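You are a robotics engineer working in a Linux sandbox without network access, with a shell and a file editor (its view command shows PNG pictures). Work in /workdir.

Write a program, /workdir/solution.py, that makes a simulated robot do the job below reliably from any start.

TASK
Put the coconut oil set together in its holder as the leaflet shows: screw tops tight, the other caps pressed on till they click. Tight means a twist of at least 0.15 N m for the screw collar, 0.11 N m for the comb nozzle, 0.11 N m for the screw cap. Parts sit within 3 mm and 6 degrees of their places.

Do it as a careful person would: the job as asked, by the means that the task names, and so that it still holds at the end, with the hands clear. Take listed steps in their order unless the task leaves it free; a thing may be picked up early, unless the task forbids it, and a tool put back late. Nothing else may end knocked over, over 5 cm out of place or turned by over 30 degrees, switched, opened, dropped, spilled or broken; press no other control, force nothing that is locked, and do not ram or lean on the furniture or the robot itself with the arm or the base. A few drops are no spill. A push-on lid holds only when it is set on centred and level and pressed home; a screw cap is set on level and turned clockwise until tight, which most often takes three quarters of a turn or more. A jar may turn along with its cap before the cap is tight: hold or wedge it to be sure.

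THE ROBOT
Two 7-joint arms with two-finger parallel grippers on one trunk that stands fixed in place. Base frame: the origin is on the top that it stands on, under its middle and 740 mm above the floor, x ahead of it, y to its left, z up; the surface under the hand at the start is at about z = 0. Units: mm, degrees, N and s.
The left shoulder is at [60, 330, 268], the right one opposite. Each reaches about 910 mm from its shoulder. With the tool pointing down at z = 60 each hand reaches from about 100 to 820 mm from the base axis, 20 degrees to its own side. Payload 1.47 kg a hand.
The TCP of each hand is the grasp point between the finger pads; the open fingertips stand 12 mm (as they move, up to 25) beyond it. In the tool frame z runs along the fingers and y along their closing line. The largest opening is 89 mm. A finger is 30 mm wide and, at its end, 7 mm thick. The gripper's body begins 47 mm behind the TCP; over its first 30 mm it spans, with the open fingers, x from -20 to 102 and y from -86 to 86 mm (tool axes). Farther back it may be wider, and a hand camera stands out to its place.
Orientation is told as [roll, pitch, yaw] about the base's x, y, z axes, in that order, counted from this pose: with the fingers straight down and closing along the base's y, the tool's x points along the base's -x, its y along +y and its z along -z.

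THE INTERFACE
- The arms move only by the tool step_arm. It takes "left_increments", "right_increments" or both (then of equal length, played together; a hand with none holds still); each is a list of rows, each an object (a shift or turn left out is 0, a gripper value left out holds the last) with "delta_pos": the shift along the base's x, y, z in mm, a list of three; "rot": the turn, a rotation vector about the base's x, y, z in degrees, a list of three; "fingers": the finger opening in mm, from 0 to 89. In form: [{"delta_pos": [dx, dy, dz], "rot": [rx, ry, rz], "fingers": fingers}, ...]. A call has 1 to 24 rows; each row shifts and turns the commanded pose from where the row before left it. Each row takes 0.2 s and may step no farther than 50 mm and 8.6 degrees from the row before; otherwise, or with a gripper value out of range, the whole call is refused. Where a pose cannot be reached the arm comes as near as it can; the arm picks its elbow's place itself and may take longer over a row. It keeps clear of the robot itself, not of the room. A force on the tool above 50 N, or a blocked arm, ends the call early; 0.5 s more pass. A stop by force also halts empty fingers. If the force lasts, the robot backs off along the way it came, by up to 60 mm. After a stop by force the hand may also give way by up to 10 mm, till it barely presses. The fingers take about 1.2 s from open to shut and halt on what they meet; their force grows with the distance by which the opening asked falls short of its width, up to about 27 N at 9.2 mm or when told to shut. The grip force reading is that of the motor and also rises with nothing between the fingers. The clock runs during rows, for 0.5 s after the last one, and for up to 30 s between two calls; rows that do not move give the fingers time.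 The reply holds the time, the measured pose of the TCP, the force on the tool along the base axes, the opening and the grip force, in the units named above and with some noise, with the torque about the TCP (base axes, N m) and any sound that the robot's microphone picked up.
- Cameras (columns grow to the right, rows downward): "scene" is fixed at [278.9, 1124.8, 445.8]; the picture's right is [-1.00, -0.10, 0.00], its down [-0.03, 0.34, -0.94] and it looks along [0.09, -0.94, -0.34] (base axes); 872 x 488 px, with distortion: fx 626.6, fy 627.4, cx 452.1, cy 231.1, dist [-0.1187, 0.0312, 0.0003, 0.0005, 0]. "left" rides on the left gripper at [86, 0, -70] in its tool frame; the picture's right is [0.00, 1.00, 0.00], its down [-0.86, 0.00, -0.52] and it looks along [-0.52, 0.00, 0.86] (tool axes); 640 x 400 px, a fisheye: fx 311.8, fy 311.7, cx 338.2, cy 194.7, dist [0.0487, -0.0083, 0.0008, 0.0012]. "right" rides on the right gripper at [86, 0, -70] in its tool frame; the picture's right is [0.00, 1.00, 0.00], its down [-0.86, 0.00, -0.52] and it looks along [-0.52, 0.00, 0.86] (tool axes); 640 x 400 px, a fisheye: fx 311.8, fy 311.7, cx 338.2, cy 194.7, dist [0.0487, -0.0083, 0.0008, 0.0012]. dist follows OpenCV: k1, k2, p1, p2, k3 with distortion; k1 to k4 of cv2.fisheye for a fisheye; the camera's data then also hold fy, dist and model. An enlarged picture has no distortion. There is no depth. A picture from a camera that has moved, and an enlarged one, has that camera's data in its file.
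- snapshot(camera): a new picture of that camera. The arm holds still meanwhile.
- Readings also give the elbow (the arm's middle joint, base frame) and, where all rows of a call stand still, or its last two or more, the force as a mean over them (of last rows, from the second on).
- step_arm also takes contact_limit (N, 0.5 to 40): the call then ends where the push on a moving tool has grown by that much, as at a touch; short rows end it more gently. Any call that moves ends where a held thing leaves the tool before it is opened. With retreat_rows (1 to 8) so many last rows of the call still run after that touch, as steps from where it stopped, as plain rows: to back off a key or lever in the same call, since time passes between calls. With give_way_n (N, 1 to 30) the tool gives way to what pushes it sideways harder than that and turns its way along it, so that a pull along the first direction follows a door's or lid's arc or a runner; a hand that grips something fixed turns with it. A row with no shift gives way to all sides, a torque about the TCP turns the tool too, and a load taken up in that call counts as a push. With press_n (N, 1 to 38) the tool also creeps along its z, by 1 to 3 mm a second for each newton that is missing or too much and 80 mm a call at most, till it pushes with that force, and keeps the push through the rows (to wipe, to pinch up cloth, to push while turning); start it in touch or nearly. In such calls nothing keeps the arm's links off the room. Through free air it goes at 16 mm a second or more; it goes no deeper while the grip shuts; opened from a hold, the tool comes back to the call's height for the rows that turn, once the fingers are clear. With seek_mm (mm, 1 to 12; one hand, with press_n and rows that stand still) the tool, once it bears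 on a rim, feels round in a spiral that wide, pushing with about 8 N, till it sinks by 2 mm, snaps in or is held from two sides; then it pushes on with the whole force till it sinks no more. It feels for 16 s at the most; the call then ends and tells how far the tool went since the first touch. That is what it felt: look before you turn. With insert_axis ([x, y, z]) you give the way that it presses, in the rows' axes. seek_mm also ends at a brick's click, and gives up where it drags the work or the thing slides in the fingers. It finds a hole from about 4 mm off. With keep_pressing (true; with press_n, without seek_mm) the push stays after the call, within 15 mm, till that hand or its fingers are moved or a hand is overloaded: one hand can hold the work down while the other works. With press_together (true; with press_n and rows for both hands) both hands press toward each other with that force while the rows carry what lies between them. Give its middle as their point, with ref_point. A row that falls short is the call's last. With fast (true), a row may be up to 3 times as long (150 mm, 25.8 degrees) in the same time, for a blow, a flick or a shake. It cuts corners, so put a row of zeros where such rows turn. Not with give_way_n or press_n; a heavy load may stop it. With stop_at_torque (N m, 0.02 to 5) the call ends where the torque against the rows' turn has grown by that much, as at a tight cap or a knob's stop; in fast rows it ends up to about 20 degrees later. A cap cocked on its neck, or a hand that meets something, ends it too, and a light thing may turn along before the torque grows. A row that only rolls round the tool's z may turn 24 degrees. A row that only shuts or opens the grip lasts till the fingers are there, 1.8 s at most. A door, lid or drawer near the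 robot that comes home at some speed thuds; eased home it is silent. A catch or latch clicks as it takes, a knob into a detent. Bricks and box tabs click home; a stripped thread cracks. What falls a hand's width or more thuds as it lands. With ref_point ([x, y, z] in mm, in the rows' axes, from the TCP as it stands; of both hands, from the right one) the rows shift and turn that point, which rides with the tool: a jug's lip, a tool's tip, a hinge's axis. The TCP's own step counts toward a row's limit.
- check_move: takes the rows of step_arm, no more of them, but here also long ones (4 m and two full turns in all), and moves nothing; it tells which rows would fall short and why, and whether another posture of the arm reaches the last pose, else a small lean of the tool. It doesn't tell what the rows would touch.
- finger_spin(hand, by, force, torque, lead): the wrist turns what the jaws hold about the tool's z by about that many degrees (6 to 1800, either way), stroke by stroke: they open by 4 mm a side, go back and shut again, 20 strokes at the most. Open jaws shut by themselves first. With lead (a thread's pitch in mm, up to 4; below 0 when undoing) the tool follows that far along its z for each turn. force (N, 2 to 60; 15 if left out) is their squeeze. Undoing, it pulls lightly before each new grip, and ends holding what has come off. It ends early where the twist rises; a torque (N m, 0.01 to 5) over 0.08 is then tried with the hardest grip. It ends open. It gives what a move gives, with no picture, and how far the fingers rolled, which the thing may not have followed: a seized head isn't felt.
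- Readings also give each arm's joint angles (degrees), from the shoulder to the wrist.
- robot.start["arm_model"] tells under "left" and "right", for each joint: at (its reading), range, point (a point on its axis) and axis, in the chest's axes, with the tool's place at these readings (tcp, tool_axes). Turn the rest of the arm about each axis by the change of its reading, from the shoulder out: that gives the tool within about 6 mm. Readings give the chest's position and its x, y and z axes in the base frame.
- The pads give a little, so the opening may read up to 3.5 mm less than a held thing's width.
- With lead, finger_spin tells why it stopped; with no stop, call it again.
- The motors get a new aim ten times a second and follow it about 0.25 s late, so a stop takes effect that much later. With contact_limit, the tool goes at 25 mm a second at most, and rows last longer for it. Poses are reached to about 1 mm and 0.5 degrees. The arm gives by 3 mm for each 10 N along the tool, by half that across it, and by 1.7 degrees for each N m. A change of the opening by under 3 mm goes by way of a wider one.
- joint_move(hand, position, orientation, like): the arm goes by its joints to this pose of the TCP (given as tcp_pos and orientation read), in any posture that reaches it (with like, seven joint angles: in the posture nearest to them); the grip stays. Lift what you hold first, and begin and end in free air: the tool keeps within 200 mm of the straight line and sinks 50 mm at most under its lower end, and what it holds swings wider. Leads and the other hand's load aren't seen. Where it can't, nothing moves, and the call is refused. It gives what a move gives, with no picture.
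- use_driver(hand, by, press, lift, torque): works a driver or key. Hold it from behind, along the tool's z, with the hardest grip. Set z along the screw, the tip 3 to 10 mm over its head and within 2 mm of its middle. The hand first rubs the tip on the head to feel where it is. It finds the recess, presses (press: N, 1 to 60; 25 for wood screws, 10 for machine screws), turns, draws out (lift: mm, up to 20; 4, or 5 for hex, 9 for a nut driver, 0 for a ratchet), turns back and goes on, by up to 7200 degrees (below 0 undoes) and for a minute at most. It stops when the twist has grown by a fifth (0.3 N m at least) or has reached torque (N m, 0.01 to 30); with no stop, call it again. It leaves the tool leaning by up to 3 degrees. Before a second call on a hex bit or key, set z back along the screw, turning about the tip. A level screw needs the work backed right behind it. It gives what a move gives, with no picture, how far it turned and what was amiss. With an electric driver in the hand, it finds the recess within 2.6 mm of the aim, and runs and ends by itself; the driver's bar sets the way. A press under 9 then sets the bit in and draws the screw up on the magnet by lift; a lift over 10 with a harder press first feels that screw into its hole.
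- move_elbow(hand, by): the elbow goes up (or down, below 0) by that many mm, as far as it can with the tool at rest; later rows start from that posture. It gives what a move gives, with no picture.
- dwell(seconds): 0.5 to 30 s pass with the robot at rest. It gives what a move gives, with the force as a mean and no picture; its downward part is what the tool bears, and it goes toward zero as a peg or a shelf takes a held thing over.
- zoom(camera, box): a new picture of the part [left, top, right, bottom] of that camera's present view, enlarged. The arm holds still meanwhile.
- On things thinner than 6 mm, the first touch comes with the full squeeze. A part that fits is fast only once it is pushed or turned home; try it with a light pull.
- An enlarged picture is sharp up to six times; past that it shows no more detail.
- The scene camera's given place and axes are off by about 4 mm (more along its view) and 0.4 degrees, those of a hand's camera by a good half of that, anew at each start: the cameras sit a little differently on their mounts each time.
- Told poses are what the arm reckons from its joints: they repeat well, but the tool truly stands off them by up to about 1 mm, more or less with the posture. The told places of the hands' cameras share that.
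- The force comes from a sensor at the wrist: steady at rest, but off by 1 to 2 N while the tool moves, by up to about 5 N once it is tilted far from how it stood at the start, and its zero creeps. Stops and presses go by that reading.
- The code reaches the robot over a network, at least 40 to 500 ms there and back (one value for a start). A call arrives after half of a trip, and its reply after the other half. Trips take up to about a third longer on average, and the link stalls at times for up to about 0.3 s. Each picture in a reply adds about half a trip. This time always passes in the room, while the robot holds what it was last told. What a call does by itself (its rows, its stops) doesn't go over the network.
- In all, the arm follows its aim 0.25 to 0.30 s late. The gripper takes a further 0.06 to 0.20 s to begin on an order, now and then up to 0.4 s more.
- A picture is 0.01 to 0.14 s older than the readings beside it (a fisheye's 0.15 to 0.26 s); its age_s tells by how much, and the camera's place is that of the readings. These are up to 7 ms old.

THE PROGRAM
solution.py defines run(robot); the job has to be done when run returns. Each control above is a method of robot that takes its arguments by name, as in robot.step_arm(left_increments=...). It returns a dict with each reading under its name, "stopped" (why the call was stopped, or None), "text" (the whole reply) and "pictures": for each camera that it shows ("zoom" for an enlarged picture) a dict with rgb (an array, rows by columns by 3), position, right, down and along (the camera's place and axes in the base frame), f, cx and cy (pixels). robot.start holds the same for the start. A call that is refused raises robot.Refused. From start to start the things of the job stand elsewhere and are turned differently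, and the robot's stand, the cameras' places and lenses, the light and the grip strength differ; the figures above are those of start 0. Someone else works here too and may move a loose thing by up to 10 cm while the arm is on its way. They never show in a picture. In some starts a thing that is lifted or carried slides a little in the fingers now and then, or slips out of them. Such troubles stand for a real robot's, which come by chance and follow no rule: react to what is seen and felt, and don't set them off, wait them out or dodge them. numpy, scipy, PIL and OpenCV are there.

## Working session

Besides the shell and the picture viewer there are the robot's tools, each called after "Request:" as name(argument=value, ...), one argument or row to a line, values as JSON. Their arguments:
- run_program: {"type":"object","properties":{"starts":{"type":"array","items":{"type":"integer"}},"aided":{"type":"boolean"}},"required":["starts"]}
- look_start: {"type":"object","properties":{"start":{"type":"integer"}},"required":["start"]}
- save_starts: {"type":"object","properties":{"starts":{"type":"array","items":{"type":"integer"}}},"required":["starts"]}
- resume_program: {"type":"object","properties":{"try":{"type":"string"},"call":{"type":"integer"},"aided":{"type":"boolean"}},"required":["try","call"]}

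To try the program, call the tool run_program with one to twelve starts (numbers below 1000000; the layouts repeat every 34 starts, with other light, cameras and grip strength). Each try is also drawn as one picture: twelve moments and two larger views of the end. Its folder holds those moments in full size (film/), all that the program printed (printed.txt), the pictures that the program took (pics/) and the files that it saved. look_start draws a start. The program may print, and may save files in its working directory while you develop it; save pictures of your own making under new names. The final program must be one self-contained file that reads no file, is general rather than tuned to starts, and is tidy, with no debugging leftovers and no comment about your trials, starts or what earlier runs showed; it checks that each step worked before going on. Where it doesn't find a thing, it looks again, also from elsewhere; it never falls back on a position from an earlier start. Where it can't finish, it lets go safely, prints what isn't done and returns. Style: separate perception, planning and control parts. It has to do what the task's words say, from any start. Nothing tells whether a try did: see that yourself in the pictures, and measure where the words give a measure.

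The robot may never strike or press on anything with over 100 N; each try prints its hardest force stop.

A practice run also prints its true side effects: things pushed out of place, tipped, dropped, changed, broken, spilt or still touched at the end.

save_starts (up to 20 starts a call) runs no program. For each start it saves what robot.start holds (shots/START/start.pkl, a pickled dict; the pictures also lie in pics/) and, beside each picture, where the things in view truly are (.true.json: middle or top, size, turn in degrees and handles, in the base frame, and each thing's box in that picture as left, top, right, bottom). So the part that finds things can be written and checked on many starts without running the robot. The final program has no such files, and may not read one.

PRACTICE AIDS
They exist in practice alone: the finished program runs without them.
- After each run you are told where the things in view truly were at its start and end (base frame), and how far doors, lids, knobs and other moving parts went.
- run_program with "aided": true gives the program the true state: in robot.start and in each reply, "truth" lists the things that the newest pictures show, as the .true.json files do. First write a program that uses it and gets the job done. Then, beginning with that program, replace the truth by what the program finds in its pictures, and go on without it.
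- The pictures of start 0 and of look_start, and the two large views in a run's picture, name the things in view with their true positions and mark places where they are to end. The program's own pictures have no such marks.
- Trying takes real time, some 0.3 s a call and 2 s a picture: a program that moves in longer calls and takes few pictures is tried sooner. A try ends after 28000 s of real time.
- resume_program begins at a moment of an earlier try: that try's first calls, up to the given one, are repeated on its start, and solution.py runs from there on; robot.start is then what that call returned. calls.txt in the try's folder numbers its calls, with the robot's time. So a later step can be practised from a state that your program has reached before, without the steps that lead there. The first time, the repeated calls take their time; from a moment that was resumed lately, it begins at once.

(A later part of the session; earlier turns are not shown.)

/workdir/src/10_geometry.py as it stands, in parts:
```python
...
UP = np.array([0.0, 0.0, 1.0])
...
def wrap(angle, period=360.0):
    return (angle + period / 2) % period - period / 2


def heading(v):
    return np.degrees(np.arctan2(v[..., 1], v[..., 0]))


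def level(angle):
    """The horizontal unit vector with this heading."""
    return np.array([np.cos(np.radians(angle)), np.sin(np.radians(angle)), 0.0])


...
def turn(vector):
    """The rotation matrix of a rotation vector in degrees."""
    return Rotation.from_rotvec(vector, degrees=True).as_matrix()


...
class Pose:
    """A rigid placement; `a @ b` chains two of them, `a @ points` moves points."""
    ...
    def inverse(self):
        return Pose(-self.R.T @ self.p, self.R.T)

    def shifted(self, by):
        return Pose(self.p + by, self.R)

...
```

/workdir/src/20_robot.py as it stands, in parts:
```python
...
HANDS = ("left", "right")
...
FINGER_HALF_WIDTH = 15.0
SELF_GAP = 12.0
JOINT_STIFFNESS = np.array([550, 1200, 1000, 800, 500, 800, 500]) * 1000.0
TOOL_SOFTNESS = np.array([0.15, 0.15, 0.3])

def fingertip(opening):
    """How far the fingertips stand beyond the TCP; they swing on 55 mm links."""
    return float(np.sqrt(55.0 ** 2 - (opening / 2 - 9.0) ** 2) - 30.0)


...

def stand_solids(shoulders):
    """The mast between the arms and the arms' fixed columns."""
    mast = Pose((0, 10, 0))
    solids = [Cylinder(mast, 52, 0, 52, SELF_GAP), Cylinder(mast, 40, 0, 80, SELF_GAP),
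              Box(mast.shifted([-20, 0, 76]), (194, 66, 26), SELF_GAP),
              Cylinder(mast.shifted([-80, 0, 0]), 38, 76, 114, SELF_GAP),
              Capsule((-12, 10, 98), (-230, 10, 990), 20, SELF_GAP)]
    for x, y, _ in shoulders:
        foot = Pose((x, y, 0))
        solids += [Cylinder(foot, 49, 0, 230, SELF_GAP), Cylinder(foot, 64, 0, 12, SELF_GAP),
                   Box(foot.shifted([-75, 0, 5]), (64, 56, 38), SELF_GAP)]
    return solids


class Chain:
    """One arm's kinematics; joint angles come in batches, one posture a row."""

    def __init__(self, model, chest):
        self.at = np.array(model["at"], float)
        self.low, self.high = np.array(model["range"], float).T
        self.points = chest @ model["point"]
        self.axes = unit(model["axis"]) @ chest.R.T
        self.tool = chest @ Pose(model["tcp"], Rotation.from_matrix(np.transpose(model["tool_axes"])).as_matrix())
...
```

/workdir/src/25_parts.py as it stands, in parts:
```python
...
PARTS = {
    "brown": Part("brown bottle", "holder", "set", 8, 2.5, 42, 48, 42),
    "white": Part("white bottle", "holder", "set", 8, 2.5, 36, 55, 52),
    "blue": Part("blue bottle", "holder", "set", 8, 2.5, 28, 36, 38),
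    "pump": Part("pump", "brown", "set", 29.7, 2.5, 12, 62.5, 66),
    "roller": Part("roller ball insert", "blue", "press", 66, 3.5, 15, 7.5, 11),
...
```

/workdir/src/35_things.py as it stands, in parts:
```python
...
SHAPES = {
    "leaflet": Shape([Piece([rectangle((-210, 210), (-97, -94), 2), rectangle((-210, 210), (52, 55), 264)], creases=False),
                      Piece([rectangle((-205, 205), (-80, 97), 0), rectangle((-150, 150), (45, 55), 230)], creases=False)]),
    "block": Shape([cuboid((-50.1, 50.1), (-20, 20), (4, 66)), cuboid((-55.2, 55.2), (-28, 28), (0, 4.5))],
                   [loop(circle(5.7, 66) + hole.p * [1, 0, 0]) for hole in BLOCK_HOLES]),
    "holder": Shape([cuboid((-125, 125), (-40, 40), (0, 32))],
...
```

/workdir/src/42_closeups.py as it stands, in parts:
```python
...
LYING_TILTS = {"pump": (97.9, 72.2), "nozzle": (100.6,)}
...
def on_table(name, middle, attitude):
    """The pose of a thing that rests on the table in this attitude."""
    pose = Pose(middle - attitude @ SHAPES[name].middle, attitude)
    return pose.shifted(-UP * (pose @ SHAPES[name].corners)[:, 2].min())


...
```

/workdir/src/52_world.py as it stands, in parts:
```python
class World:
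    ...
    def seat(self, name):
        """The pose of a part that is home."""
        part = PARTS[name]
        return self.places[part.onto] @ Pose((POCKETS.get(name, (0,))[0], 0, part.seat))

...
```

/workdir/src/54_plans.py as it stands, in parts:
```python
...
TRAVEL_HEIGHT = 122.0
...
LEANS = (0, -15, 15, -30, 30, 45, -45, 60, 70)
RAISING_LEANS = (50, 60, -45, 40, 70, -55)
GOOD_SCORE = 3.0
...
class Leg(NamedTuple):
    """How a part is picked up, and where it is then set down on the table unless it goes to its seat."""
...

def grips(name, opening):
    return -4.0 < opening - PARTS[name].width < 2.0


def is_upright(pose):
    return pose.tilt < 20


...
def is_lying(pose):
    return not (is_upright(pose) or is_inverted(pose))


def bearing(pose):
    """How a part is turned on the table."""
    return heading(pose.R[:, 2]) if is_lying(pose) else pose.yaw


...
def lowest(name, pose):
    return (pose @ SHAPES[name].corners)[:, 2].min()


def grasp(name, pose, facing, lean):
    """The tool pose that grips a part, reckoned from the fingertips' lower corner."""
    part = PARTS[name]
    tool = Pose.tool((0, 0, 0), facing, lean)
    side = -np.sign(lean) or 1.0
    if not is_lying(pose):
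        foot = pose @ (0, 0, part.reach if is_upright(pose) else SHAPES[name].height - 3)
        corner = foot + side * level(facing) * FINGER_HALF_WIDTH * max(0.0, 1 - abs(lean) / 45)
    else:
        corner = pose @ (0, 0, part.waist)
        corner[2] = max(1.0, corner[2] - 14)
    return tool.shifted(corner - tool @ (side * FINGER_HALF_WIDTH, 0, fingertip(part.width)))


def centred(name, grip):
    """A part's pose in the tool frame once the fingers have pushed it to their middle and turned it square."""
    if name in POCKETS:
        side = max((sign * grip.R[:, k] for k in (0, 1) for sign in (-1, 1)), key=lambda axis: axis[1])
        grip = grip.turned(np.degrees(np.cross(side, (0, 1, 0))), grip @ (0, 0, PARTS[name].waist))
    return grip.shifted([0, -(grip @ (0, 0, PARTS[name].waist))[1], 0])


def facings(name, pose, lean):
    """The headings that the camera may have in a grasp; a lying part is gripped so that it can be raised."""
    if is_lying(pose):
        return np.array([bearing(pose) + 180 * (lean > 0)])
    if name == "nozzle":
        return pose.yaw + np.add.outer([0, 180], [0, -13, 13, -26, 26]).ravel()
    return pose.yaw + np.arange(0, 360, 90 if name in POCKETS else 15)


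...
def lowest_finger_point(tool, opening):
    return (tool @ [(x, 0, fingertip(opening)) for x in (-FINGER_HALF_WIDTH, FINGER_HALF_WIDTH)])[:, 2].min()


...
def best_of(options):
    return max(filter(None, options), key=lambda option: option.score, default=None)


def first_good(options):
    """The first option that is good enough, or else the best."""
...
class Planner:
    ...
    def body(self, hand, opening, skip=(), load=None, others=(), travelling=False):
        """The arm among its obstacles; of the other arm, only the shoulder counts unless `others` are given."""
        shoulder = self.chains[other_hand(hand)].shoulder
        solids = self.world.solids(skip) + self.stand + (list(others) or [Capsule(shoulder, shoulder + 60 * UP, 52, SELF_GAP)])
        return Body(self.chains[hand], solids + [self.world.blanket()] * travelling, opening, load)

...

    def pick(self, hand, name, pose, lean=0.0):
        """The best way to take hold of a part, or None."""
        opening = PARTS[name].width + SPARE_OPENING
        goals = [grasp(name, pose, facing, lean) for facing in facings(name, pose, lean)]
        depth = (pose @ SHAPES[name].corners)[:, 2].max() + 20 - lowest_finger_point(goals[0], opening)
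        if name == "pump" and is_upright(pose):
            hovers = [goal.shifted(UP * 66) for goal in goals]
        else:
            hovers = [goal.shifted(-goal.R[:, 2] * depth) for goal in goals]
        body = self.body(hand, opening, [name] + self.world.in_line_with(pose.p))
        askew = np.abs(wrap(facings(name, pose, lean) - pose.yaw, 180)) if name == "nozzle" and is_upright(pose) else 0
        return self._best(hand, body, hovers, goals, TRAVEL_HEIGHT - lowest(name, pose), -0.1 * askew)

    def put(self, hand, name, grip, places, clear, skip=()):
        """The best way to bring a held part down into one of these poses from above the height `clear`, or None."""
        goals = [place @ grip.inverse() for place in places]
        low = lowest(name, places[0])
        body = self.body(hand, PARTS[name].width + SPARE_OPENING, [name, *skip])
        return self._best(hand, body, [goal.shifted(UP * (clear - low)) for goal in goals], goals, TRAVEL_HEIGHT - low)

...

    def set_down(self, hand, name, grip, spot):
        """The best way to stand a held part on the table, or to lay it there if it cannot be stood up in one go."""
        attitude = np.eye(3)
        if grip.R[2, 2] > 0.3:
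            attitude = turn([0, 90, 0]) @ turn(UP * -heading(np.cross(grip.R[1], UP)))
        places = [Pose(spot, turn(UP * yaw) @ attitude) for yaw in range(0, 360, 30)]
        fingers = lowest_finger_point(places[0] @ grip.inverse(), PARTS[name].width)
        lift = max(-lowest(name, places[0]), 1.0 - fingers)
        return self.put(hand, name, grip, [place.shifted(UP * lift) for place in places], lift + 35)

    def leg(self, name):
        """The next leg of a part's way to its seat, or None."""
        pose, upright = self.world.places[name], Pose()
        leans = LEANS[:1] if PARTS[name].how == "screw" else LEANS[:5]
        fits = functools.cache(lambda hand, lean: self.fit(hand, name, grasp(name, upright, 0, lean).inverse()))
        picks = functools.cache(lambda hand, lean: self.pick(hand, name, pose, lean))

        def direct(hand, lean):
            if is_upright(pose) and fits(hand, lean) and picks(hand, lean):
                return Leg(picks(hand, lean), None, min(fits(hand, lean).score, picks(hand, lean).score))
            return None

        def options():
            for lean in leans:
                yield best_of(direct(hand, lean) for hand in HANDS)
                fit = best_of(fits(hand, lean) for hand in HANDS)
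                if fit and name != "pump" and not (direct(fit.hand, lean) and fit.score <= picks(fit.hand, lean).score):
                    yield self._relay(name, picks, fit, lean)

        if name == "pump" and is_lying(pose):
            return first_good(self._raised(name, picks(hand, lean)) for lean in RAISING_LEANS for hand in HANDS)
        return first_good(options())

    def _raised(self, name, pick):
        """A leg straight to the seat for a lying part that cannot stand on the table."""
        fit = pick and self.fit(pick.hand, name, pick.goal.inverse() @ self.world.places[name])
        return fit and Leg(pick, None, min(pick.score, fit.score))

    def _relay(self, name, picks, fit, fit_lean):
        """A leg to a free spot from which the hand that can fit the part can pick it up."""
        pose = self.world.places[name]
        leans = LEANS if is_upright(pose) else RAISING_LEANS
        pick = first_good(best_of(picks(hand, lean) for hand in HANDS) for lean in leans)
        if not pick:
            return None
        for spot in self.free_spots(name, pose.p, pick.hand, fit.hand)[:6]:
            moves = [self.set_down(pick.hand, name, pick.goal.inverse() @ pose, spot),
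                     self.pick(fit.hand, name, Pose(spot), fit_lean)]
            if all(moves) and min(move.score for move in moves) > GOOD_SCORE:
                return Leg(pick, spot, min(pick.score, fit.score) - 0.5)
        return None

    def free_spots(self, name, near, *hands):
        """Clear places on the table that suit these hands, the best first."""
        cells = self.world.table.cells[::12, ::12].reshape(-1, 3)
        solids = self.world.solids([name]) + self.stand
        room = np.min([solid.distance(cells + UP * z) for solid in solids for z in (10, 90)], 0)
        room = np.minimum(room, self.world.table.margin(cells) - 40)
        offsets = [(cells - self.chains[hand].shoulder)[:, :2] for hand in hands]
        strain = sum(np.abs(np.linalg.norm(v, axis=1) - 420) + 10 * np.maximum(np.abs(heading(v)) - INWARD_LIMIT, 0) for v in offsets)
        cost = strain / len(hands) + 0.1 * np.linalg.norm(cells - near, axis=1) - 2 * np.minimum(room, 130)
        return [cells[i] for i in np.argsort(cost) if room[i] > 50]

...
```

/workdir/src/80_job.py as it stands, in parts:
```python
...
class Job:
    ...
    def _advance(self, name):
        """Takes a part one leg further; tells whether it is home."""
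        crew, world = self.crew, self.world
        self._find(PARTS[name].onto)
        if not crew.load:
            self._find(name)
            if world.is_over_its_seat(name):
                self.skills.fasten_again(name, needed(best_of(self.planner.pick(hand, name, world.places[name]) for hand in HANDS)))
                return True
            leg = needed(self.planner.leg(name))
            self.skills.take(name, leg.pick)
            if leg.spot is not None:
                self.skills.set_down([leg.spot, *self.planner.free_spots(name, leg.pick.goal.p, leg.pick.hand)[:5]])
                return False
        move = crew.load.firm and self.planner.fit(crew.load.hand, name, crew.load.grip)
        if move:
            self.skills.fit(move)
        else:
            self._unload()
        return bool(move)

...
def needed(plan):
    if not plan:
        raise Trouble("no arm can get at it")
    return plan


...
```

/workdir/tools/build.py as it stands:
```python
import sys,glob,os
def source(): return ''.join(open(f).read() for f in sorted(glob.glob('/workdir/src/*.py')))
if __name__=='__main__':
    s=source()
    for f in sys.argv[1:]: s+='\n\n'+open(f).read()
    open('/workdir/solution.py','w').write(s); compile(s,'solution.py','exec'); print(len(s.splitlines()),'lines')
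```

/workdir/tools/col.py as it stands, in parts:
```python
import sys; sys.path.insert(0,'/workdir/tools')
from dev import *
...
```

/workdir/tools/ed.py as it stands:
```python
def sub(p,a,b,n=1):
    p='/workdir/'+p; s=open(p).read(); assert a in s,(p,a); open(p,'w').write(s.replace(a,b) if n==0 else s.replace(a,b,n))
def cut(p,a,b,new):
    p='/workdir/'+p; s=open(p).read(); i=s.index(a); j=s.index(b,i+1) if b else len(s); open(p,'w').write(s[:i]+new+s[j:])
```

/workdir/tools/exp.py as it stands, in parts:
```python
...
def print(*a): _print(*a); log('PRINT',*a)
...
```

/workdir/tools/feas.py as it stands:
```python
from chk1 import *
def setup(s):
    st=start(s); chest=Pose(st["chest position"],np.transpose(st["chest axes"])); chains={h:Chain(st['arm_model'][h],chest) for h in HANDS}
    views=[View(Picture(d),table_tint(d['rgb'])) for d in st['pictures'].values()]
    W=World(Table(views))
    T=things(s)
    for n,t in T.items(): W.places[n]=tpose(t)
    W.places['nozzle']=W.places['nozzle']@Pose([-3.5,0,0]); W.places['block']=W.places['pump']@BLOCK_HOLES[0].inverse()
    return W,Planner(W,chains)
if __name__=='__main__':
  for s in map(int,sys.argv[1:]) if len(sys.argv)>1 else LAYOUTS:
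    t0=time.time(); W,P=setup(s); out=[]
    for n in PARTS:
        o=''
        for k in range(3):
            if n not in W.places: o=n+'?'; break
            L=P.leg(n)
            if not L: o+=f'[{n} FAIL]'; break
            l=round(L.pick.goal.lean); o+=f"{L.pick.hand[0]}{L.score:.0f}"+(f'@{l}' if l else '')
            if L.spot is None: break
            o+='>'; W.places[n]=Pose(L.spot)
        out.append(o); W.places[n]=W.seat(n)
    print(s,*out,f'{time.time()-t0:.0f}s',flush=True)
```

```bash
cd /workdir && cut -c1-420 runs/026_start13/log.txt
```

```text
1 3s step_ l wake<_run<wrapped p[450.  456.6 340.3] o[ 0.   0.  -0.1] F[ 0.1 -0.  -0. ] Mz 0.00 w 49.9
2 6s step_ r wake<_run<wrapped p[389.9  33.4 339.8] o[0. 0. 0.] F[ 0.1  0.  -0. ] Mz -0.01 w 49.9
3 7s step_ r fingers<_run<wrapped p[389.9  33.4 339.8] o[0. 0. 0.] F[ 0.1 -0.  -0. ] Mz -0.01 w 36.7
4 10s joint l joints<joints<_reach p[174.2 723.  364.7] o[  0.7  -0.5 -25.4] F[ 0.  -0.3 -0.2] Mz 0.00 w 49.9 dq 0
5 12s joint l joints<joints<_reach p[-204.1  643.8  377.8] o[  0.2   0.1 -49.9] F[0. 0. 0.] Mz 0.00 w 49.9 dq 5
6 14s joint r joints<_reach<travel p[ 82.7 108.2 178.3] o[-0.2 30.  49.7] F[0.  0.  0.5] Mz -0.01 w 36.7 dq 0
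right 230 30 30 gap [-14.] every row is in reach
right 230 30 12 gap [-14.] every row is in reach
right 230 30 6 gap [-14.] every row is in reach
right 230 30 0 gap [-14.] every row is in reach
right 230 30 -4 gap [-14.] every row is in reach
right 230 30 -8 gap [-14.] every row is in reach
right 230 30 -12 gap [-14.] every row is in reach
right 230 30 -16 gap [-14.] right hand would fall short: row 6 (row 6: the arm would meet the robot's body; short by 4.0 mm and 0.0 degrees; no clear posture reaches the last pose from here)
right 230 30 -20 gap [-14.] right hand would fall short: row 6 (row 6: the arm would meet the robot's body; short by 11.0 mm and 0.0 degrees; no clear posture reaches the last pose from here)
right 230 30 -30 gap [-16.] right hand would fall short: row 6 (row 6: the arm would meet the robot's body; short by 24.0 mm and 0.0 degrees; no clear posture reaches the last pose from here)
7 16s step_ r fingers<_run<wrapped p[ 83.2 108.2 178.3] o[-0.1 30.  50.1] F[ 0.1 -0.2  0.2] Mz -0.01 w 36.7
8 18s joint l joints<_reach<travel p[-80.9 714.9 377.8] o[  0.1   0.  -69.9] F[0. 0. 0.] Mz 0.00 w 49.9 dq 4
9 22s joint r joints<_reach<travel p[ 81.1 108.6 177.4] o[   0.  -15. -120.] F[-0.1  0.   0.1] Mz 0.00 w 36.7 dq 4
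right 60 -15 30 gap [-14.] every row is in reach
right 60 -15 12 gap [-14.] every row is in reach
right 60 -15 6 gap [-14.] every row is in reach
right 60 -15 0 gap [-14.] every row is in reach
right 60 -15 -4 gap [-14.] every row is in reach
right 60 -15 -8 gap [-14.] every row is in reach
right 60 -15 -12 gap [-14.] every row is in reach
right 60 -15 -16 gap [-14.] every row is in reach
right 60 -15 -20 gap [-14.] right hand would fall short: row 6 (row 6: the arm would meet the robot's body; short by 3.0 mm and 0.0 degrees; no clear posture reaches the last pose from here; it does with the tool turned by [7.0, 13.0, -4.0] degrees about the base axes)
right 60 -15 -30 gap [-18.] right hand would fall short: row 6 (row 6: the arm would meet the robot's body; short by 18.0 mm and 0.0 degrees; no clear posture reaches the last pose from here)
10 25s step_ l fingers<_run<wrapped p[-79.7 715.5 377.4] o[  0.1   0.  -70. ] F[-0. -0.  0.] Mz -0.01 w 36.7
11 27s joint r joints<_reach<travel p[ 415.  -123.2  377.9] o[   0.1   -0.1 -150. ] F[ 0.4 -0.5  0.1] Mz -0.01 w 36.7 dq 1
12 29s joint l joints<joints<joints p[246.4 639.8 341. ] o[   1.6    0.  -124.6] F[ 0.1 -0.2 -0.2] Mz 0.00 w 36.7 dq 1
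13 31s joint l joints<joints<joints p[370.3 376.8 294.8] o[   1.7    0.3 -178. ] F[ 0.1 -0.2  0. ] Mz 0.00 w 36.7 dq 0
14 33s joint l joints<joints<_reach p[ 77.4 109.1 174.2] o[ 0.   0.1 79.8] F[0.  0.1 0.1] Mz -0.01 w 36.7 dq 0
left 260 0 30 gap [-14.] every row is in reach
left 260 0 12 gap [-14.] every row is in reach
left 260 0 6 gap [-14.] every row is in reach
left 260 0 0 gap [-14.] every row is in reach
left 260 0 -4 gap [-14.] every row is in reach
left 260 0 -8 gap [-14.] every row is in reach
left 260 0 -12 gap [-14.] every row is in reach
left 260 0 -16 gap [-14.] every row is in reach
left 260 0 -20 gap [-14.] left hand would fall short: row 6 (row 6: the arm would meet the robot's body; short by 9.0 mm and 0.0 degrees; no clear posture reaches the last pose from here)
left 260 0 -30 gap [-22.] left hand would fall short: row 6 (row 6: the arm would meet the robot's body; short by 22.0 mm and 0.0 degrees; no clear posture reaches the last pose from here)
END calls 14 pics 0 cpu 2 real 19 MB 133
```

```bash
cd /workdir && cat > /tmp/e3.py <<'E'
import sys; sys.path.insert(0,'/workdir/tools')
from ed import *
sub('src/20_robot.py','SELF_GAP = 12.0\n','SELF_GAP = 12.0\nSTAND_GAP = 5.0\n')
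s=open('/workdir/src/20_robot.py').read(); i=s.index('def stand_solids'); j=s.index('class Chain')
open('/workdir/src/20_robot.py','w').write(s[:i]+s[i:j].replace('SELF_GAP','STAND_GAP').replace('990), 20, STAND_GAP','990), 20, SELF_GAP')+s[j:])
cut('src/54_plans.py','def grasp(','def centred','''def grasp(name, pose, facing, lean, shy=False):
    """The tool pose that grips a part, reckoned from the fingertips' lower corner; a `shy` one takes less of it."""
    part = PARTS[name]
    tool = Pose.tool((0, 0, 0), facing, lean)
    side = -np.sign(lean) or 1.0
    if is_lying(pose):
        corner = pose @ (0, 0, part.waist)
        corner[2] = max(1.0, corner[2] - 14)
    else:
        corner = pose @ (0, 0, part.reach if is_upright(pose) else SHAPES[name].height - 3)
    corner += side * level(facing) * FINGER_HALF_WIDTH * max(0.0, 1 - abs(lean) / 45)
    if shy:
        corner += side * level(facing) * 9 * (1 - abs(lean) / 90) + UP * np.clip(part.waist - part.reach - 8, 0, 5)
    return tool.shifted(corner - tool @ (side * FINGER_HALF_WIDTH, 0, fingertip(part.width)))


''')
sub('src/54_plans.py','return np.array([bearing(pose) + 180 * (lean > 0)])','return bearing(pose) + np.array([180 * (lean > 0)] if lean else [0, 180])')
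sub('src/54_plans.py','def pick(self, hand, name, pose, lean=0.0):','def pick(self, hand, name, pose, lean=0.0, shy=False):')
sub('src/54_plans.py','grasp(name, pose, facing, lean) for facing','grasp(name, pose, facing, lean, shy) for facing')
sub('src/54_plans.py','- lowest(name, pose), -0.1 * askew)','- lowest(name, pose), -0.1 * askew - 2 * shy)')
sub('src/54_plans.py','def put(self, hand, name, grip, places, clear, skip=()):','def put(self, hand, name, grip, places, clear, skip=(), bonus=0.0):')
sub('src/54_plans.py','goals, TRAVEL_HEIGHT - low)','goals, TRAVEL_HEIGHT - low, bonus)')
cut('src/54_plans.py','    def set_down(','    def leg(','''    def set_down(self, hand, name, grip, spot):
        """The best way to stand a held part on the table, or else to lay it there with its top towards the arm."""
        attitude, yaws, bonus = np.eye(3), np.arange(0, 360, 30), 0.0
        if grip.R[2, 2] > -0.3:
            under = np.cross(grip.R[1], UP)
            attitude = turn([0, LYING_TILTS.get(name, (90,))[0], 0]) @ turn(UP * -heading(under * np.sign(under @ grip.R[2])))
            bonus = -0.1 * np.maximum(np.abs(wrap(yaws - heading(self.chains[hand].shoulder - spot))) - 30, 0)
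        places = [Pose(spot, turn(UP * yaw) @ attitude) for yaw in yaws]
        fingers = lowest_finger_point(places[0] @ grip.inverse(), PARTS[name].width)
        lift = max(-lowest(name, places[0]), 1.0 - fingers)
        return self.put(hand, name, grip, [place.shifted(UP * lift) for place in places], lift + 35, bonus=bonus)

    def regrip(self, name):
        """The best way to take hold of a part that is on its seat, or None."""
        pose = self.world.places[name]
        return first_good(best_of(self.pick(hand, name, pose, lean) for hand in HANDS) for lean in fitting_leans(name))

''')
sub('src/54_plans.py','''        leans = LEANS[:1] if PARTS[name].how == "screw" else LEANS[:5]
''','')
sub('src/54_plans.py','''            for lean in leans:
                yield best_of(direct''','''            for lean in fitting_leans(name):
                yield best_of(direct''')
sub('src/54_plans.py','lambda hand, lean: self.pick(hand, name, pose, lean))','lambda hand, lean, shy=False: self.pick(hand, name, pose, lean, shy))')
sub('src/54_plans.py','''def grips(name''','''def fitting_leans(name):
    return LEANS[:1] if PARTS[name].how == "screw" else LEANS[:5]


def grips(name''')
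cut('src/54_plans.py','        leans = LEANS if is_upright','        if not pick:','''        ways = [(lean, shy) for shy in (False, True) for lean in LEANS]
        if not is_upright(pose):
            ways = [(lean, False) for lean in RAISING_LEANS + LEANS[:3] * is_lying(pose)]
        pick = first_good(best_of(picks(hand, *way) for hand in HANDS) for way in ways)
''')
sub('src/80_job.py','needed(best_of(self.planner.pick(hand, name, world.places[name]) for hand in HANDS))','needed(self.planner.regrip(name))')
E
python3 /tmp/e3.py && cat > /tmp/h4.py <<'E'
import sys; sys.path.insert(0,'/workdir/tools')
from feas import *
def legs(W,P,n):
    o=''
    for k in range(4):
        L=P.leg(n)
        if not L: return o+' FAIL'
        o+=f" {L.pick.hand[0]}{L.score:.0f}@{L.pick.goal.lean:.0f}"
        if L.spot is None: return o
        grip=L.pick.goal.inverse()@W.places[n]; m=P.set_down(L.pick.hand,n,grip,L.spot); W.places[n]=m.goal@grip; o+=f'>({W.places[n].tilt:.0f})'
    return o+' LOOP'
if __name__=='__main__':
  for s,n,xy in ((13,'cap',(47,65)),(25,'cap',None),(15,'cap',None),(27,'white',None),(7,'collar',None)):
    W,P=setup(s); t=time.time()
    if xy: W.places[n]=Pose([*xy,0])
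    for m in list(PARTS)[:list(PARTS).index(n)]: W.places[m]=W.seat(m)
    print(s,n,legs(W,P,n),round(time.time()-t))
  for yaw in range(0,360,45):
    W,P=setup(11); n='cap'; t=time.time()
    for m in list(PARTS)[:list(PARTS).index(n)]: W.places[m]=W.seat(m)
    W.places[n]=on_table(n,np.array([458,554,0.]),turn(UP*yaw)@turn([0,90,0]))
    print(11,yaw,legs(W,P,n),round(time.time()-t))
E
python3 /tmp/h4.py
```

```text
13 cap  r-5@-15>(0) l25@0 4
25 cap  r4@-45>(0) l17@0 4
15 cap  l-18@60>(0) r-17@0 7
27 white  l2@70>(0) r25@0 4
7 collar  r3@-15>(0) r25@0 4
11 0  l11@50>(0) l25@0 2
11 45  l7@50>(0) l25@0 2
11 90  l17@50>(0) l25@0 2
11 135  l20@50>(0) l25@0 2
11 180  l23@50>(0) l25@0 2
11 225  FAIL 2
11 270  l20@50>(0) l25@0 2
11 315  l19@50>(0) l25@0 2
```

```bash
cd /workdir && cat > /tmp/h5.py <<'E'
import sys; sys.path.insert(0,'/workdir/tools')
from feas import *
W,P=setup(11); n='cap'
for m in list(PARTS)[:list(PARTS).index(n)]: W.places[m]=W.seat(m)
pose=W.places[n]=on_table(n,np.array([458,554,0.]),turn(UP*225)@turn([0,90,0]))
for lean in RAISING_LEANS+LEANS[:3]:
    for h in HANDS:
        m=P.pick(h,n,pose,lean)
        if m:
            grip=m.goal.inverse()@pose
            print(lean,h,m.score,grip.R[2,2],[ (lambda d:d and round(d.score))(P.set_down(h,n,grip,sp)) for sp in P.free_spots(n,pose.p,h,'left')[:6]], P.free_spots(n,pose.p,h,'left')[:6])
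E
python3 /tmp/h5.py
```

```text
40 left 14.986991040879298 -0.6427876096865395 [None, None, None, None, None, None] [array([434.59, 543.06,   0.  ]), array([468.53, 509.12,   0.  ]), array([502.47, 475.18,   0.  ]), array([468.53, 577.  ,   0.  ]), array([400.65, 577.  ,   0.  ]), array([502.47, 543.06,   0.  ])]
0 left 23.610978938275412 -2.220446049250313e-16 [24, 24, 24, 24, 24, 24] [array([434.59, 543.06,   0.  ]), array([468.53, 509.12,   0.  ]), array([502.47, 475.18,   0.  ]), array([468.53, 577.  ,   0.  ]), array([400.65, 577.  ,   0.  ]), array([502.47, 543.06,   0.  ])]
-15 left 15.300369281282212 -0.25881904510252096 [23, 21, 22, 23, 23, 23] [array([434.59, 543.06,   0.  ]), array([468.53, 509.12,   0.  ]), array([502.47, 475.18,   0.  ]), array([468.53, 577.  ,   0.  ]), array([400.65, 577.  ,   0.  ]), array([502.47, 543.06,   0.  ])]
15 left 24.091678009605946 -0.2588190451025209 [24, 24, 24, 24, 24, 24] [array([434.59, 543.06,   0.  ]), array([468.53, 509.12,   0.  ]), array([502.47, 475.18,   0.  ]), array([468.53, 577.  ,   0.  ]), array([400.65, 577.  ,   0.  ]), array([502.47, 543.06,   0.  ])]
```

```bash
cd /workdir && cat > /tmp/e4.py <<'E'
import sys; sys.path.insert(0,'/workdir/tools')
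from ed import *
cut('src/54_plans.py','    def leg(','    def free_spots','''    def leg(self, name):
        """The next leg of a part's way to its seat, or None."""
        pose = self.world.places[name]
        fits = functools.cache(lambda hand, lean: self.fit(hand, name, grasp(name, Pose(), 0, lean).inverse()))
        picks = functools.cache(lambda hand, lean, shy: self.pick(hand, name, pose, lean, shy))

        def direct(hand, lean):
            pick = is_upright(pose) and fits(hand, lean) and picks(hand, lean, False)
            return Leg(pick, None, min(fits(hand, lean).score, pick.score)) if pick else None

        def options():
            for lean in fitting_leans(name):
                yield best_of(direct(hand, lean) for hand in HANDS)
                fit = best_of(fits(hand, lean) for hand in HANDS)
                if fit and name != "pump" and not (direct(fit.hand, lean) and direct(fit.hand, lean).score == fit.score):
                    relay = first_good(self._relay(name, best_of(picks(hand, *way) for hand in HANDS), fit.hand, lean)
                                       for way in ways_to_pick(pose))
                    yield relay and relay._replace(score=min(relay.score, fit.score) - 0.5)

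        if name == "pump" and is_lying(pose):
            return first_good(self._raised(name, picks(hand, lean, False)) for lean in RAISING_LEANS for hand in HANDS)
        return first_good(options())

    def _raised(self, name, pick):
        """A leg straight to the seat, for a lying part that cannot stand on the table."""
        fit = pick and self.fit(pick.hand, name, pick.goal.inverse() @ self.world.places[name])
        return fit and Leg(pick, None, min(pick.score, fit.score))

    def _relay(self, name, pick, next_hand, next_lean):
        """A leg to a free spot from which the hand that can fit the part can pick it up."""
        pose = self.world.places[name]
        for spot in self.free_spots(name, pose.p, pick.hand, next_hand)[:6] if pick else ():
            put = self.set_down(pick.hand, name, pick.goal.inverse() @ pose, spot)
            again = put and self.pick(next_hand, name, Pose(spot), next_lean)
            if again and min(put.score, again.score) > GOOD_SCORE:
                return Leg(pick, spot, pick.score)
        return None

''')
sub('src/54_plans.py','''def grips(name''','''def ways_to_pick(pose):
    """The leans, each with whether the grasp is shy, for moving a part elsewhere; the plainest come first."""
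    if is_upright(pose):
        return [(lean, shy) for shy in (False, True) for lean in LEANS]
    return [(lean, False) for lean in RAISING_LEANS + LEANS[:3] * is_lying(pose)]


def grips(name''')
E
python3 /tmp/e4.py && python3 /tmp/h4.py && python3 tools/build.py tools/dbg.py
```

```text
13 cap  r-5@-15>(0) l25@0 5
25 cap  r4@-45>(0) l17@0 4
15 cap  l-18@60>(0) r-17@0 7
27 white  l2@70>(0) r25@0 8
7 collar  r3@-15>(0) r25@0 4
11 0  l11@50>(0) l25@0 2
11 45  l7@50>(0) l25@0 2
11 90  l17@50>(0) l25@0 2
11 135  l20@50>(0) l25@0 2
11 180  l23@50>(0) l25@0 2
11 225  l23@0>(90) l23@0>(90) l23@0>(90) l23@0>(90) LOOP 5
11 270  l20@50>(0) l25@0 2
11 315  l19@50>(0) l25@0 2
2476 lines
```

```bash
cd /workdir && cat > /tmp/e5.py <<'E'
import sys; sys.path.insert(0,'/workdir/tools')
from ed import *
cut('src/54_plans.py','    def set_down(','    def regrip(','''    def set_down(self, hand, name, grip, spot):
        """The best way to stand a held part on the table, or else to lay it there so that a new grip can raise it."""
        attitude, lay = np.eye(3), grip.R[2, 2] > -0.3
        if lay:
            under = np.cross(grip.R[1], UP)
            under *= np.sign(under @ grip.R[2])
            attitude = turn([0, LYING_TILTS.get(name, (90,))[0], 0]) @ turn(UP * -heading(under))
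        places = [Pose(spot, turn(UP * yaw) @ attitude) for yaw in range(0, 360, 30)]
        fingers = lowest_finger_point(places[0] @ grip.inverse(), PARTS[name].width)
        lift = max(-lowest(name, places[0]), 1.0 - fingers)
        places = [place.shifted(UP * lift) for place in places]
        bonus = np.array([-20.0 * (lay and not self.pick(hand, name, place, RAISING_LEANS[0])) for place in places])
        return self.put(hand, name, grip, places, lift + 35, bonus=bonus)

''')
E
python3 /tmp/e5.py && python3 /tmp/h4.py | tail -4 && python3 tools/build.py tools/dbg.py
```

```text
11 180  l23@50>(0) l25@0 2
11 225  l23@0>(90) l13@50>(0) l25@0 4
11 270  l20@50>(0) l25@0 2
11 315  l19@50>(0) l25@0 2
2478 lines
```

Request:
run_program(
  starts=[11,13,15,25,27,22,18,9],
  aided=true,
)

```text
start 11: the program ran to its end; ended at 560 s after 287 calls; force stops 1, the hardest at 50 N; side effects: oil collar is still touched; picture: runs/027_start11/film.png
truly, at the start (base frame, mm): marble bottle holder middle [361.0, 361.0, 16.0], turned -54.0 degrees; brown square bottle middle [302.0, 234.0, 44.0], turned -80.0 degrees; white square bottle middle [523.0, 372.0, 49.0], turned 84.0 degrees; blue square bottle middle [477.0, 425.0, 36.0], turned -96.0 degrees; pump middle [231.0, 40.0, 50.0], turned -135.0 degrees; screw collar middle [436.0, 126.0, 10.0], turned -37.0 degrees; pump button middle [278.0, -10.0, 8.0], turned 84.0 degrees; pump hood middle [138.0, 207.0, 17.0], turned -15.0 degrees; comb nozzle middle [297.0, 126.0, 36.0], turned -83.0 degrees; tip cap middle [683.0, 367.0, 8.0], turned 175.0 degrees; roller ball insert middle [195.0, 243.0, 10.0], turned 93.0 degrees; screw cap middle [86.0, 87.0, 15.0], turned -145.0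 degrees; leaflet middle [539.0, -20.0, 133.0], turned -140.0 degrees
truly, at the end (base frame, mm): marble bottle holder middle [361.0, 361.0, 16.0], turned -54.0 degrees; brown square bottle middle [443.0, 548.0, 44.0], turned 175.0 degrees; white square bottle middle [362.0, 361.0, 57.0], turned 36.0 degrees; blue square bottle middle [408.0, 298.0, 44.0], turned -145.0 degrees; pump middle [442.0, 547.0, 72.0], turned 175.0 degrees; screw collar middle [415.0, 535.0, 372.0], turned 15.0 degrees; pump button middle [278.0, -10.0, 8.0], turned 84.0 degrees; pump hood middle [138.0, 207.0, 17.0], turned -15.0 degrees; comb nozzle middle [297.0, 126.0, 36.0], turned -83.0 degrees; tip cap middle [683.0, 367.0, 8.0], turned 175.0 degrees; roller ball insert middle [408.0, 298.0, 84.0], turned -172.0 degrees; screw cap middle [408.0, 298.0, 83.0], turned -16.0 degrees
screw cap: it came down on a rim
screw collar: it came down on a rim
screw collar: it came down on a rim
screw collar: it came down on a rim
screw collar: it came down on a rim
screw collar: it came down on a rim
screw collar: it came down on a rim
screw collar: it came down on a rim
screw collar: it came down on a rim
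screw collar: it came down on a rim
screw collar: its place is not where it was
Not done: screw collar, comb nozzle, tip cap, pump button, pump hood

start 13: the program ran to its end; ended at 587 s after 379 calls; force stops 0; side effects: none; picture: runs/027_start13/film.png
truly, at the start (base frame, mm): marble bottle holder middle [236.0, 202.0, 16.0], turned 21.0 degrees; brown square bottle middle [404.0, 331.0, 44.0], turned 143.0 degrees; white square bottle middle [626.0, 150.0, 49.0], turned 48.0 degrees; blue square bottle middle [514.0, 216.0, 36.0], turned 34.0 degrees; pump middle [160.0, -31.0, 50.0], turned -135.0 degrees; screw collar middle [287.0, -15.0, 10.0], turned -49.0 degrees; pump button middle [123.0, -169.0, 8.0], turned 101.0 degrees; pump hood middle [23.0, 170.0, 17.0], turned 41.0 degrees; comb nozzle middle [311.0, 438.0, 36.0], turned -50.0 degrees; tip cap middle [384.0, 175.0, 8.0], turned 97.0 degrees; roller ball insert middle [373.0, 123.0, 10.0], turned 75.0 degrees; leaflet middle [459.0, -57.0, 133.0], turned -134.0 degrees
truly, at the end (base frame, mm): marble bottle holder middle [236.0, 202.0, 16.0], turned 21.0 degrees; brown square bottle middle [159.0, 172.0, 52.0], turned 111.0 degrees; white square bottle middle [236.0, 202.0, 57.0], turned -70.0 degrees; blue square bottle middle [310.0, 229.0, 44.0], turned 19.0 degrees; screw collar middle [159.0, 172.0, 95.0], turned 41.0 degrees; pump hood middle [159.0, 172.0, 117.0], turned 92.0 degrees; comb nozzle middle [235.0, 206.0, 131.0], turned 105.0 degrees; tip cap middle [236.0, 202.0, 165.0], turned 114.0 degrees; screw cap middle [310.0, 229.0, 83.0], turned -18.0 degrees; leaflet middle [459.0, -57.0, 133.0], turned -134.0 degrees
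screw cap: the fingers did not get it
screw cap: it is not where it was
screw cap: it came down on a rim
The set is put together.

start 15: the program ran to its end; ended at 1088 s after 553 calls; force stops 0; side effects: none; picture: runs/027_start15/film.png
truly, at the start (base frame, mm): marble bottle holder middle [184.0, 257.0, 16.0], turned -142.0 degrees; brown square bottle middle [407.0, 315.0, 44.0], turned 106.0 degrees; white square bottle middle [514.0, 276.0, 49.0], turned -118.0 degrees; blue square bottle middle [552.0, 442.0, 36.0], turned 35.0 degrees; pump middle [160.0, -31.0, 50.0], turned -135.0 degrees; screw collar middle [32.0, -155.0, 10.0], turned -2.0 degrees; pump button middle [192.0, 131.0, 8.0], turned 50.0 degrees; pump hood middle [232.0, 3.0, 17.0], turned 103.0 degrees; comb nozzle middle [403.0, 209.0, 36.0], turned -118.0 degrees; tip cap middle [340.0, 152.0, 8.0], turned -52.0 degrees; roller ball insert middle [297.0, -19.0, 10.0], turned -51.0 degrees; screw cap middle [-91.0, 24.0, 15.0], turned 54.0 degrees; leaflet middle [463.0, -91.0, 133.0], turned -129.0 degrees
truly, at the end (base frame, mm): marble bottle holder middle [184.0, 257.0, 16.0], turned -142.0 degrees; brown square bottle middle [249.0, 307.0, 52.0], turned 38.0 degrees; white square bottle middle [184.0, 257.0, 57.0], turned -142.0 degrees; blue square bottle middle [123.0, 208.0, 44.0], turned -143.0 degrees; screw collar middle [249.0, 307.0, 95.0], turned 50.0 degrees; pump button middle [249.0, 307.0, 122.0], turned 58.0 degrees; pump hood middle [249.0, 307.0, 117.0], turned 110.0 degrees; comb nozzle middle [185.0, 253.0, 131.0], turned -80.0 degrees; tip cap middle [184.0, 257.0, 165.0], turned -90.0 degrees; roller ball insert middle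 [123.0, 208.0, 84.0], turned -13.0 degrees; screw cap middle [123.0, 208.0, 83.0], turned -59.0 degrees; leaflet middle [463.0, -91.0, 133.0], turned -129.0 degrees
the right arm finds no way
the right arm finds no way
screw cap: the screw cap is not to be found
the right arm finds no way
screw cap: the screw cap is not to be found
screw cap: it is not where it was
The set is put together.

start 25: the program ran to its end; ended at 246 s after 143 calls; force stops 0; side effects: none; picture: runs/027_start25/film.png
truly, at the start (base frame, mm): marble bottle holder middle [128.0, -94.0, 16.0], turned -97.0 degrees; brown square bottle middle [162.0, 228.0, 44.0], turned -112.0 degrees; white square bottle middle [482.0, 315.0, 49.0], turned 16.0 degrees; blue square bottle middle [288.0, 220.0, 36.0], turned -9.0 degrees; pump middle [285.0, -259.0, 50.0], turned -90.0 degrees; screw collar middle [286.0, -473.0, 10.0], turned 12.0 degrees; pump button middle [354.0, -191.0, 8.0], turned -79.0 degrees; pump hood middle [17.0, -189.0, 17.0], turned -57.0 degrees; comb nozzle middle [276.0, 124.0, 36.0], turned -118.0 degrees; tip cap middle [227.0, 157.0, 8.0], turned -17.0 degrees; roller ball insert middle [241.0, -127.0, 10.0], turned -27.0 degrees; screw cap middle [46.0, -408.0, 15.0], turned 114.0 degrees; leaflet middle [504.0, -98.0, 133.0], turned -95.0 degrees
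truly, at the end (base frame, mm): marble bottle holder middle [128.0, -94.0, 16.0], turned -97.0 degrees; brown square bottle middle [139.0, -13.0, 52.0], turned -97.0 degrees; white square bottle middle [128.0, -94.0, 57.0], turned -97.0 degrees; blue square bottle middle [464.0, 284.0, 36.0], turned 0.0 degrees; pump middle [285.0, -259.0, 50.0], turned -90.0 degrees; screw collar middle [286.0, -473.0, 10.0], turned 12.0 degrees; pump button middle [354.0, -191.0, 8.0], turned -79.0 degrees; pump hood middle [17.0, -189.0, 17.0], turned -57.0 degrees; comb nozzle middle [276.0, 124.0, 36.0], turned -118.0 degrees; tip cap middle [227.0, 157.0, 8.0], turned -17.0 degrees; roller ball insert middle [241.0, -127.0, 10.0], turned -27.0 degrees; screw cap middle [46.0, -408.0, 15.0], turned 114.0 degrees
blue bottle: the left hand fell short of its aim
blue bottle: the left hand fell short of its aim
blue bottle: the left hand fell short of its aim
blue bottle: the left hand fell short of its aim
blue bottle: the left hand fell short of its aim
blue bottle: the left hand fell short of its aim
blue bottle: the left hand fell short of its aim
blue bottle: the left hand fell short of its aim
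blue bottle: the left hand fell short of its aim
blue bottle: the left hand fell short of its aim
Not done: blue bottle, pump, roller ball insert, screw cap, screw collar, comb nozzle, tip cap, pump button, pump hood

start 27: the program ran to its end; ended at 206 s after 106 calls; force stops 0; side effects: none; picture: runs/027_start27/film.png
truly, at the start (base frame, mm): marble bottle holder middle [349.0, 243.0, 16.0], turned -137.0 degrees; brown square bottle middle [258.0, 404.0, 44.0], turned -94.0 degrees; white square bottle middle [703.0, 301.0, 49.0], turned 34.0 degrees; blue square bottle middle [427.0, 202.0, 36.0], turned 4.0 degrees; pump middle [231.0, 40.0, 50.0], turned -135.0 degrees; screw collar middle [285.0, -88.0, 10.0], turned 63.0 degrees; pump button middle [48.0, 95.0, 8.0], turned 56.0 degrees; pump hood middle [146.0, 175.0, 17.0], turned -150.0 degrees; comb nozzle middle [326.0, 107.0, 36.0], turned -55.0 degrees; tip cap middle [223.0, 327.0, 8.0], turned 85.0 degrees; roller ball insert middle [207.0, 220.0, 10.0], turned -167.0 degrees; screw cap middle [172.0, 79.0, 15.0], turned 12.0 degrees; leaflet middle [532.0, 106.0, 133.0], turned -134.0 degrees
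truly, at the end (base frame, mm): marble bottle holder middle [349.0, 243.0, 16.0], turned -137.0 degrees; brown square bottle middle [410.0, 298.0, 52.0], turned -137.0 degrees; white square bottle middle [326.0, -63.0, 18.0], turned 0.0 degrees; blue square bottle middle [427.0, 202.0, 36.0], turned 4.0 degrees; pump middle [231.0, 40.0, 50.0], turned -135.0 degrees; screw collar middle [285.0, -88.0, 10.0], turned 63.0 degrees; pump button middle [48.0, 95.0, 8.0], turned 56.0 degrees; pump hood middle [146.0, 175.0, 17.0], turned -150.0 degrees; comb nozzle middle [326.0, 107.0, 36.0], turned -55.0 degrees; tip cap middle [223.0, 327.0, 8.0], turned 85.0 degrees; roller ball insert middle [207.0, 220.0, 10.0], turned -167.0 degrees; screw cap middle [172.0, 79.0, 15.0], turned 12.0 degrees; leaflet middle [532.0, 106.0, 133.0], turned -134.0 degrees
brown bottle: it has slid in the fingers
white bottle: the right arm was stopped on its way
white bottle: no arm can get at it
white bottle: no arm can get at it
white bottle: no arm can get at it
white bottle: no arm can get at it
white bottle: no arm can get at it
white bottle: no arm can get at it
white bottle: no arm can get at it
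white bottle: no arm can get at it
Not done: white bottle, blue bottle, pump, roller ball insert, screw cap, screw collar, comb nozzle, tip cap, pump button, pump hood

start 22: the program ran to its end; ended at 705 s after 398 calls; force stops 0; side effects: none; picture: runs/027_start22/film.png
truly, at the start (base frame, mm): marble bottle holder middle [248.0, 318.0, 16.0], turned 54.0 degrees; brown square bottle middle [558.0, 513.0, 44.0], turned -153.0 degrees; white square bottle middle [429.0, 313.0, 49.0], turned 68.0 degrees; blue square bottle middle [382.0, 174.0, 36.0], turned 31.0 degrees; pump middle [231.0, 40.0, 50.0], turned -135.0 degrees; screw collar middle [114.0, 18.0, 10.0], turned -62.0 degrees; pump button middle [321.0, 233.0, 8.0], turned 82.0 degrees; pump hood middle [201.0, -156.0, 17.0], turned 31.0 degrees; comb nozzle middle [464.0, 364.0, 36.0], turned 161.0 degrees; tip cap middle [528.0, 280.0, 8.0], turned 94.0 degrees; roller ball insert middle [272.0, 139.0, 10.0], turned -175.0 degrees; screw cap middle [153.0, 137.0, 15.0], turned 92.0 degrees; leaflet middle [568.0, 65.0, 133.0], turned -135.0 degrees
truly, at the end (base frame, mm): marble bottle holder middle [247.0, 318.0, 16.0], turned 55.0 degrees; brown square bottle middle [200.0, 251.0, 52.0], turned -126.0 degrees; white square bottle middle [248.0, 318.0, 57.0], turned 144.0 degrees; blue square bottle middle [292.0, 382.0, 44.0], turned 143.0 degrees; pump middle [200.0, 251.0, 79.0], turned 174.0 degrees; screw collar middle [200.0, 251.0, 95.0], turned 128.0 degrees; pump button middle [200.0, 251.0, 122.0], turned 2.0 degrees; pump hood middle [200.0, 251.0, 117.0], turned 64.0 degrees; comb nozzle middle [251.0, 317.0, 131.0], turned -17.0 degrees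; tip cap middle [248.0, 318.0, 165.0], turned 96.0 degrees; roller ball insert middle [292.0, 382.0, 84.0], turned -108.0 degrees; screw cap middle [292.0, 382.0, 83.0], turned -56.0 degrees; leaflet middle [568.0, 65.0, 133.0], turned -135.0 degrees
The set is put together.

start 18: the program ran to its end; ended at 624 s after 361 calls; force stops 0; side effects: none; picture: runs/027_start18/film.png
truly, at the start (base frame, mm): marble bottle holder middle [290.0, -334.0, 16.0], turned 52.0 degrees; brown square bottle middle [142.0, -1.0, 44.0], turned -168.0 degrees; white square bottle middle [54.0, 146.0, 49.0], turned -178.0 degrees; blue square bottle middle [327.0, -140.0, 36.0], turned -142.0 degrees; pump middle [526.0, -335.0, 50.0], turned -45.0 degrees; screw collar middle [445.0, -341.0, 10.0], turned -172.0 degrees; pump button middle [433.0, -233.0, 8.0], turned 103.0 degrees; pump hood middle [530.0, -212.0, 17.0], turned 106.0 degrees; comb nozzle middle [172.0, -186.0, 36.0], turned -152.0 degrees; tip cap middle [379.0, -199.0, 8.0], turned 83.0 degrees; roller ball insert middle [388.0, -504.0, 10.0], turned -99.0 degrees; screw cap middle [319.0, -474.0, 15.0], turned -60.0 degrees; leaflet middle [572.0, -13.0, 133.0], turned -50.0 degrees
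truly, at the end (base frame, mm): marble bottle holder middle [290.0, -334.0, 16.0], turned 52.0 degrees; brown square bottle middle [239.0, -399.0, 52.0], turned 141.0 degrees; white square bottle middle [290.0, -334.0, 57.0], turned 141.0 degrees; blue square bottle middle [339.0, -273.0, 44.0], turned -130.0 degrees; screw collar middle [239.0, -399.0, 95.0], turned -44.0 degrees; pump button middle [240.0, -399.0, 122.0], turned 65.0 degrees; pump hood middle [239.0, -399.0, 117.0], turned 98.0 degrees; comb nozzle middle [289.0, -337.0, 131.0], turned -117.0 degrees; tip cap middle [290.0, -334.0, 165.0], turned 35.0 degrees; roller ball insert middle [339.0, -273.0, 84.0], turned -64.0 degrees; screw cap middle [339.0, -273.0, 83.0], turned 127.0 degrees; leaflet middle [572.0, -13.0, 133.0], turned -50.0 degrees
screw cap: it came down on a rim
screw cap: it came down on a rim
pump hood: it came down on a rim
pump hood: it came down on a rim
pump hood: it came down on a rim
The set is put together.

start 9: the program ran to its end; ended at 565 s after 338 calls; force stops 0; side effects: none; picture: runs/027_start9/film.png
truly, at the start (base frame, mm): marble bottle holder middle [336.0, 317.0, 16.0], turned 131.0 degrees; brown square bottle middle [593.0, 534.0, 44.0], turned -171.0 degrees; white square bottle middle [638.0, 351.0, 49.0], turned -66.0 degrees; blue square bottle middle [295.0, 201.0, 36.0], turned 112.0 degrees; pump middle [231.0, 40.0, 50.0], turned -135.0 degrees; screw collar middle [111.0, 48.0, 10.0], turned -100.0 degrees; pump button middle [280.0, 130.0, 8.0], turned 58.0 degrees; pump hood middle [95.0, -95.0, 17.0], turned 164.0 degrees; comb nozzle middle [249.0, 286.0, 36.0], turned -53.0 degrees; tip cap middle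 [439.0, 163.0, 8.0], turned -165.0 degrees; roller ball insert middle [354.0, 16.0, 10.0], turned -114.0 degrees; screw cap middle [294.0, -40.0, 15.0], turned 2.0 degrees; leaflet middle [642.0, 61.0, 133.0], turned -133.0 degrees
truly, at the end (base frame, mm): marble bottle holder middle [335.0, 317.0, 16.0], turned 130.0 degrees; brown square bottle middle [387.0, 255.0, 52.0], turned 130.0 degrees; white square bottle middle [335.0, 316.0, 57.0], turned -141.0 degrees; blue square bottle middle [284.0, 376.0, 44.0], turned 129.0 degrees; pump middle [388.0, 255.0, 79.0], turned -96.0 degrees; screw collar middle [387.0, 255.0, 95.0], turned 45.0 degrees; pump button middle [388.0, 255.0, 122.0], turned 68.0 degrees; pump hood middle [387.0, 255.0, 117.0], turned -164.0 degrees; comb nozzle middle [338.0, 317.0, 131.0], turned 14.0 degrees; tip cap middle [335.0, 316.0, 165.0], turned -136.0 degrees; screw cap middle [284.0, 376.0, 83.0], turned -144.0 degrees
screw collar: it is not where it was
The set is put together.
```

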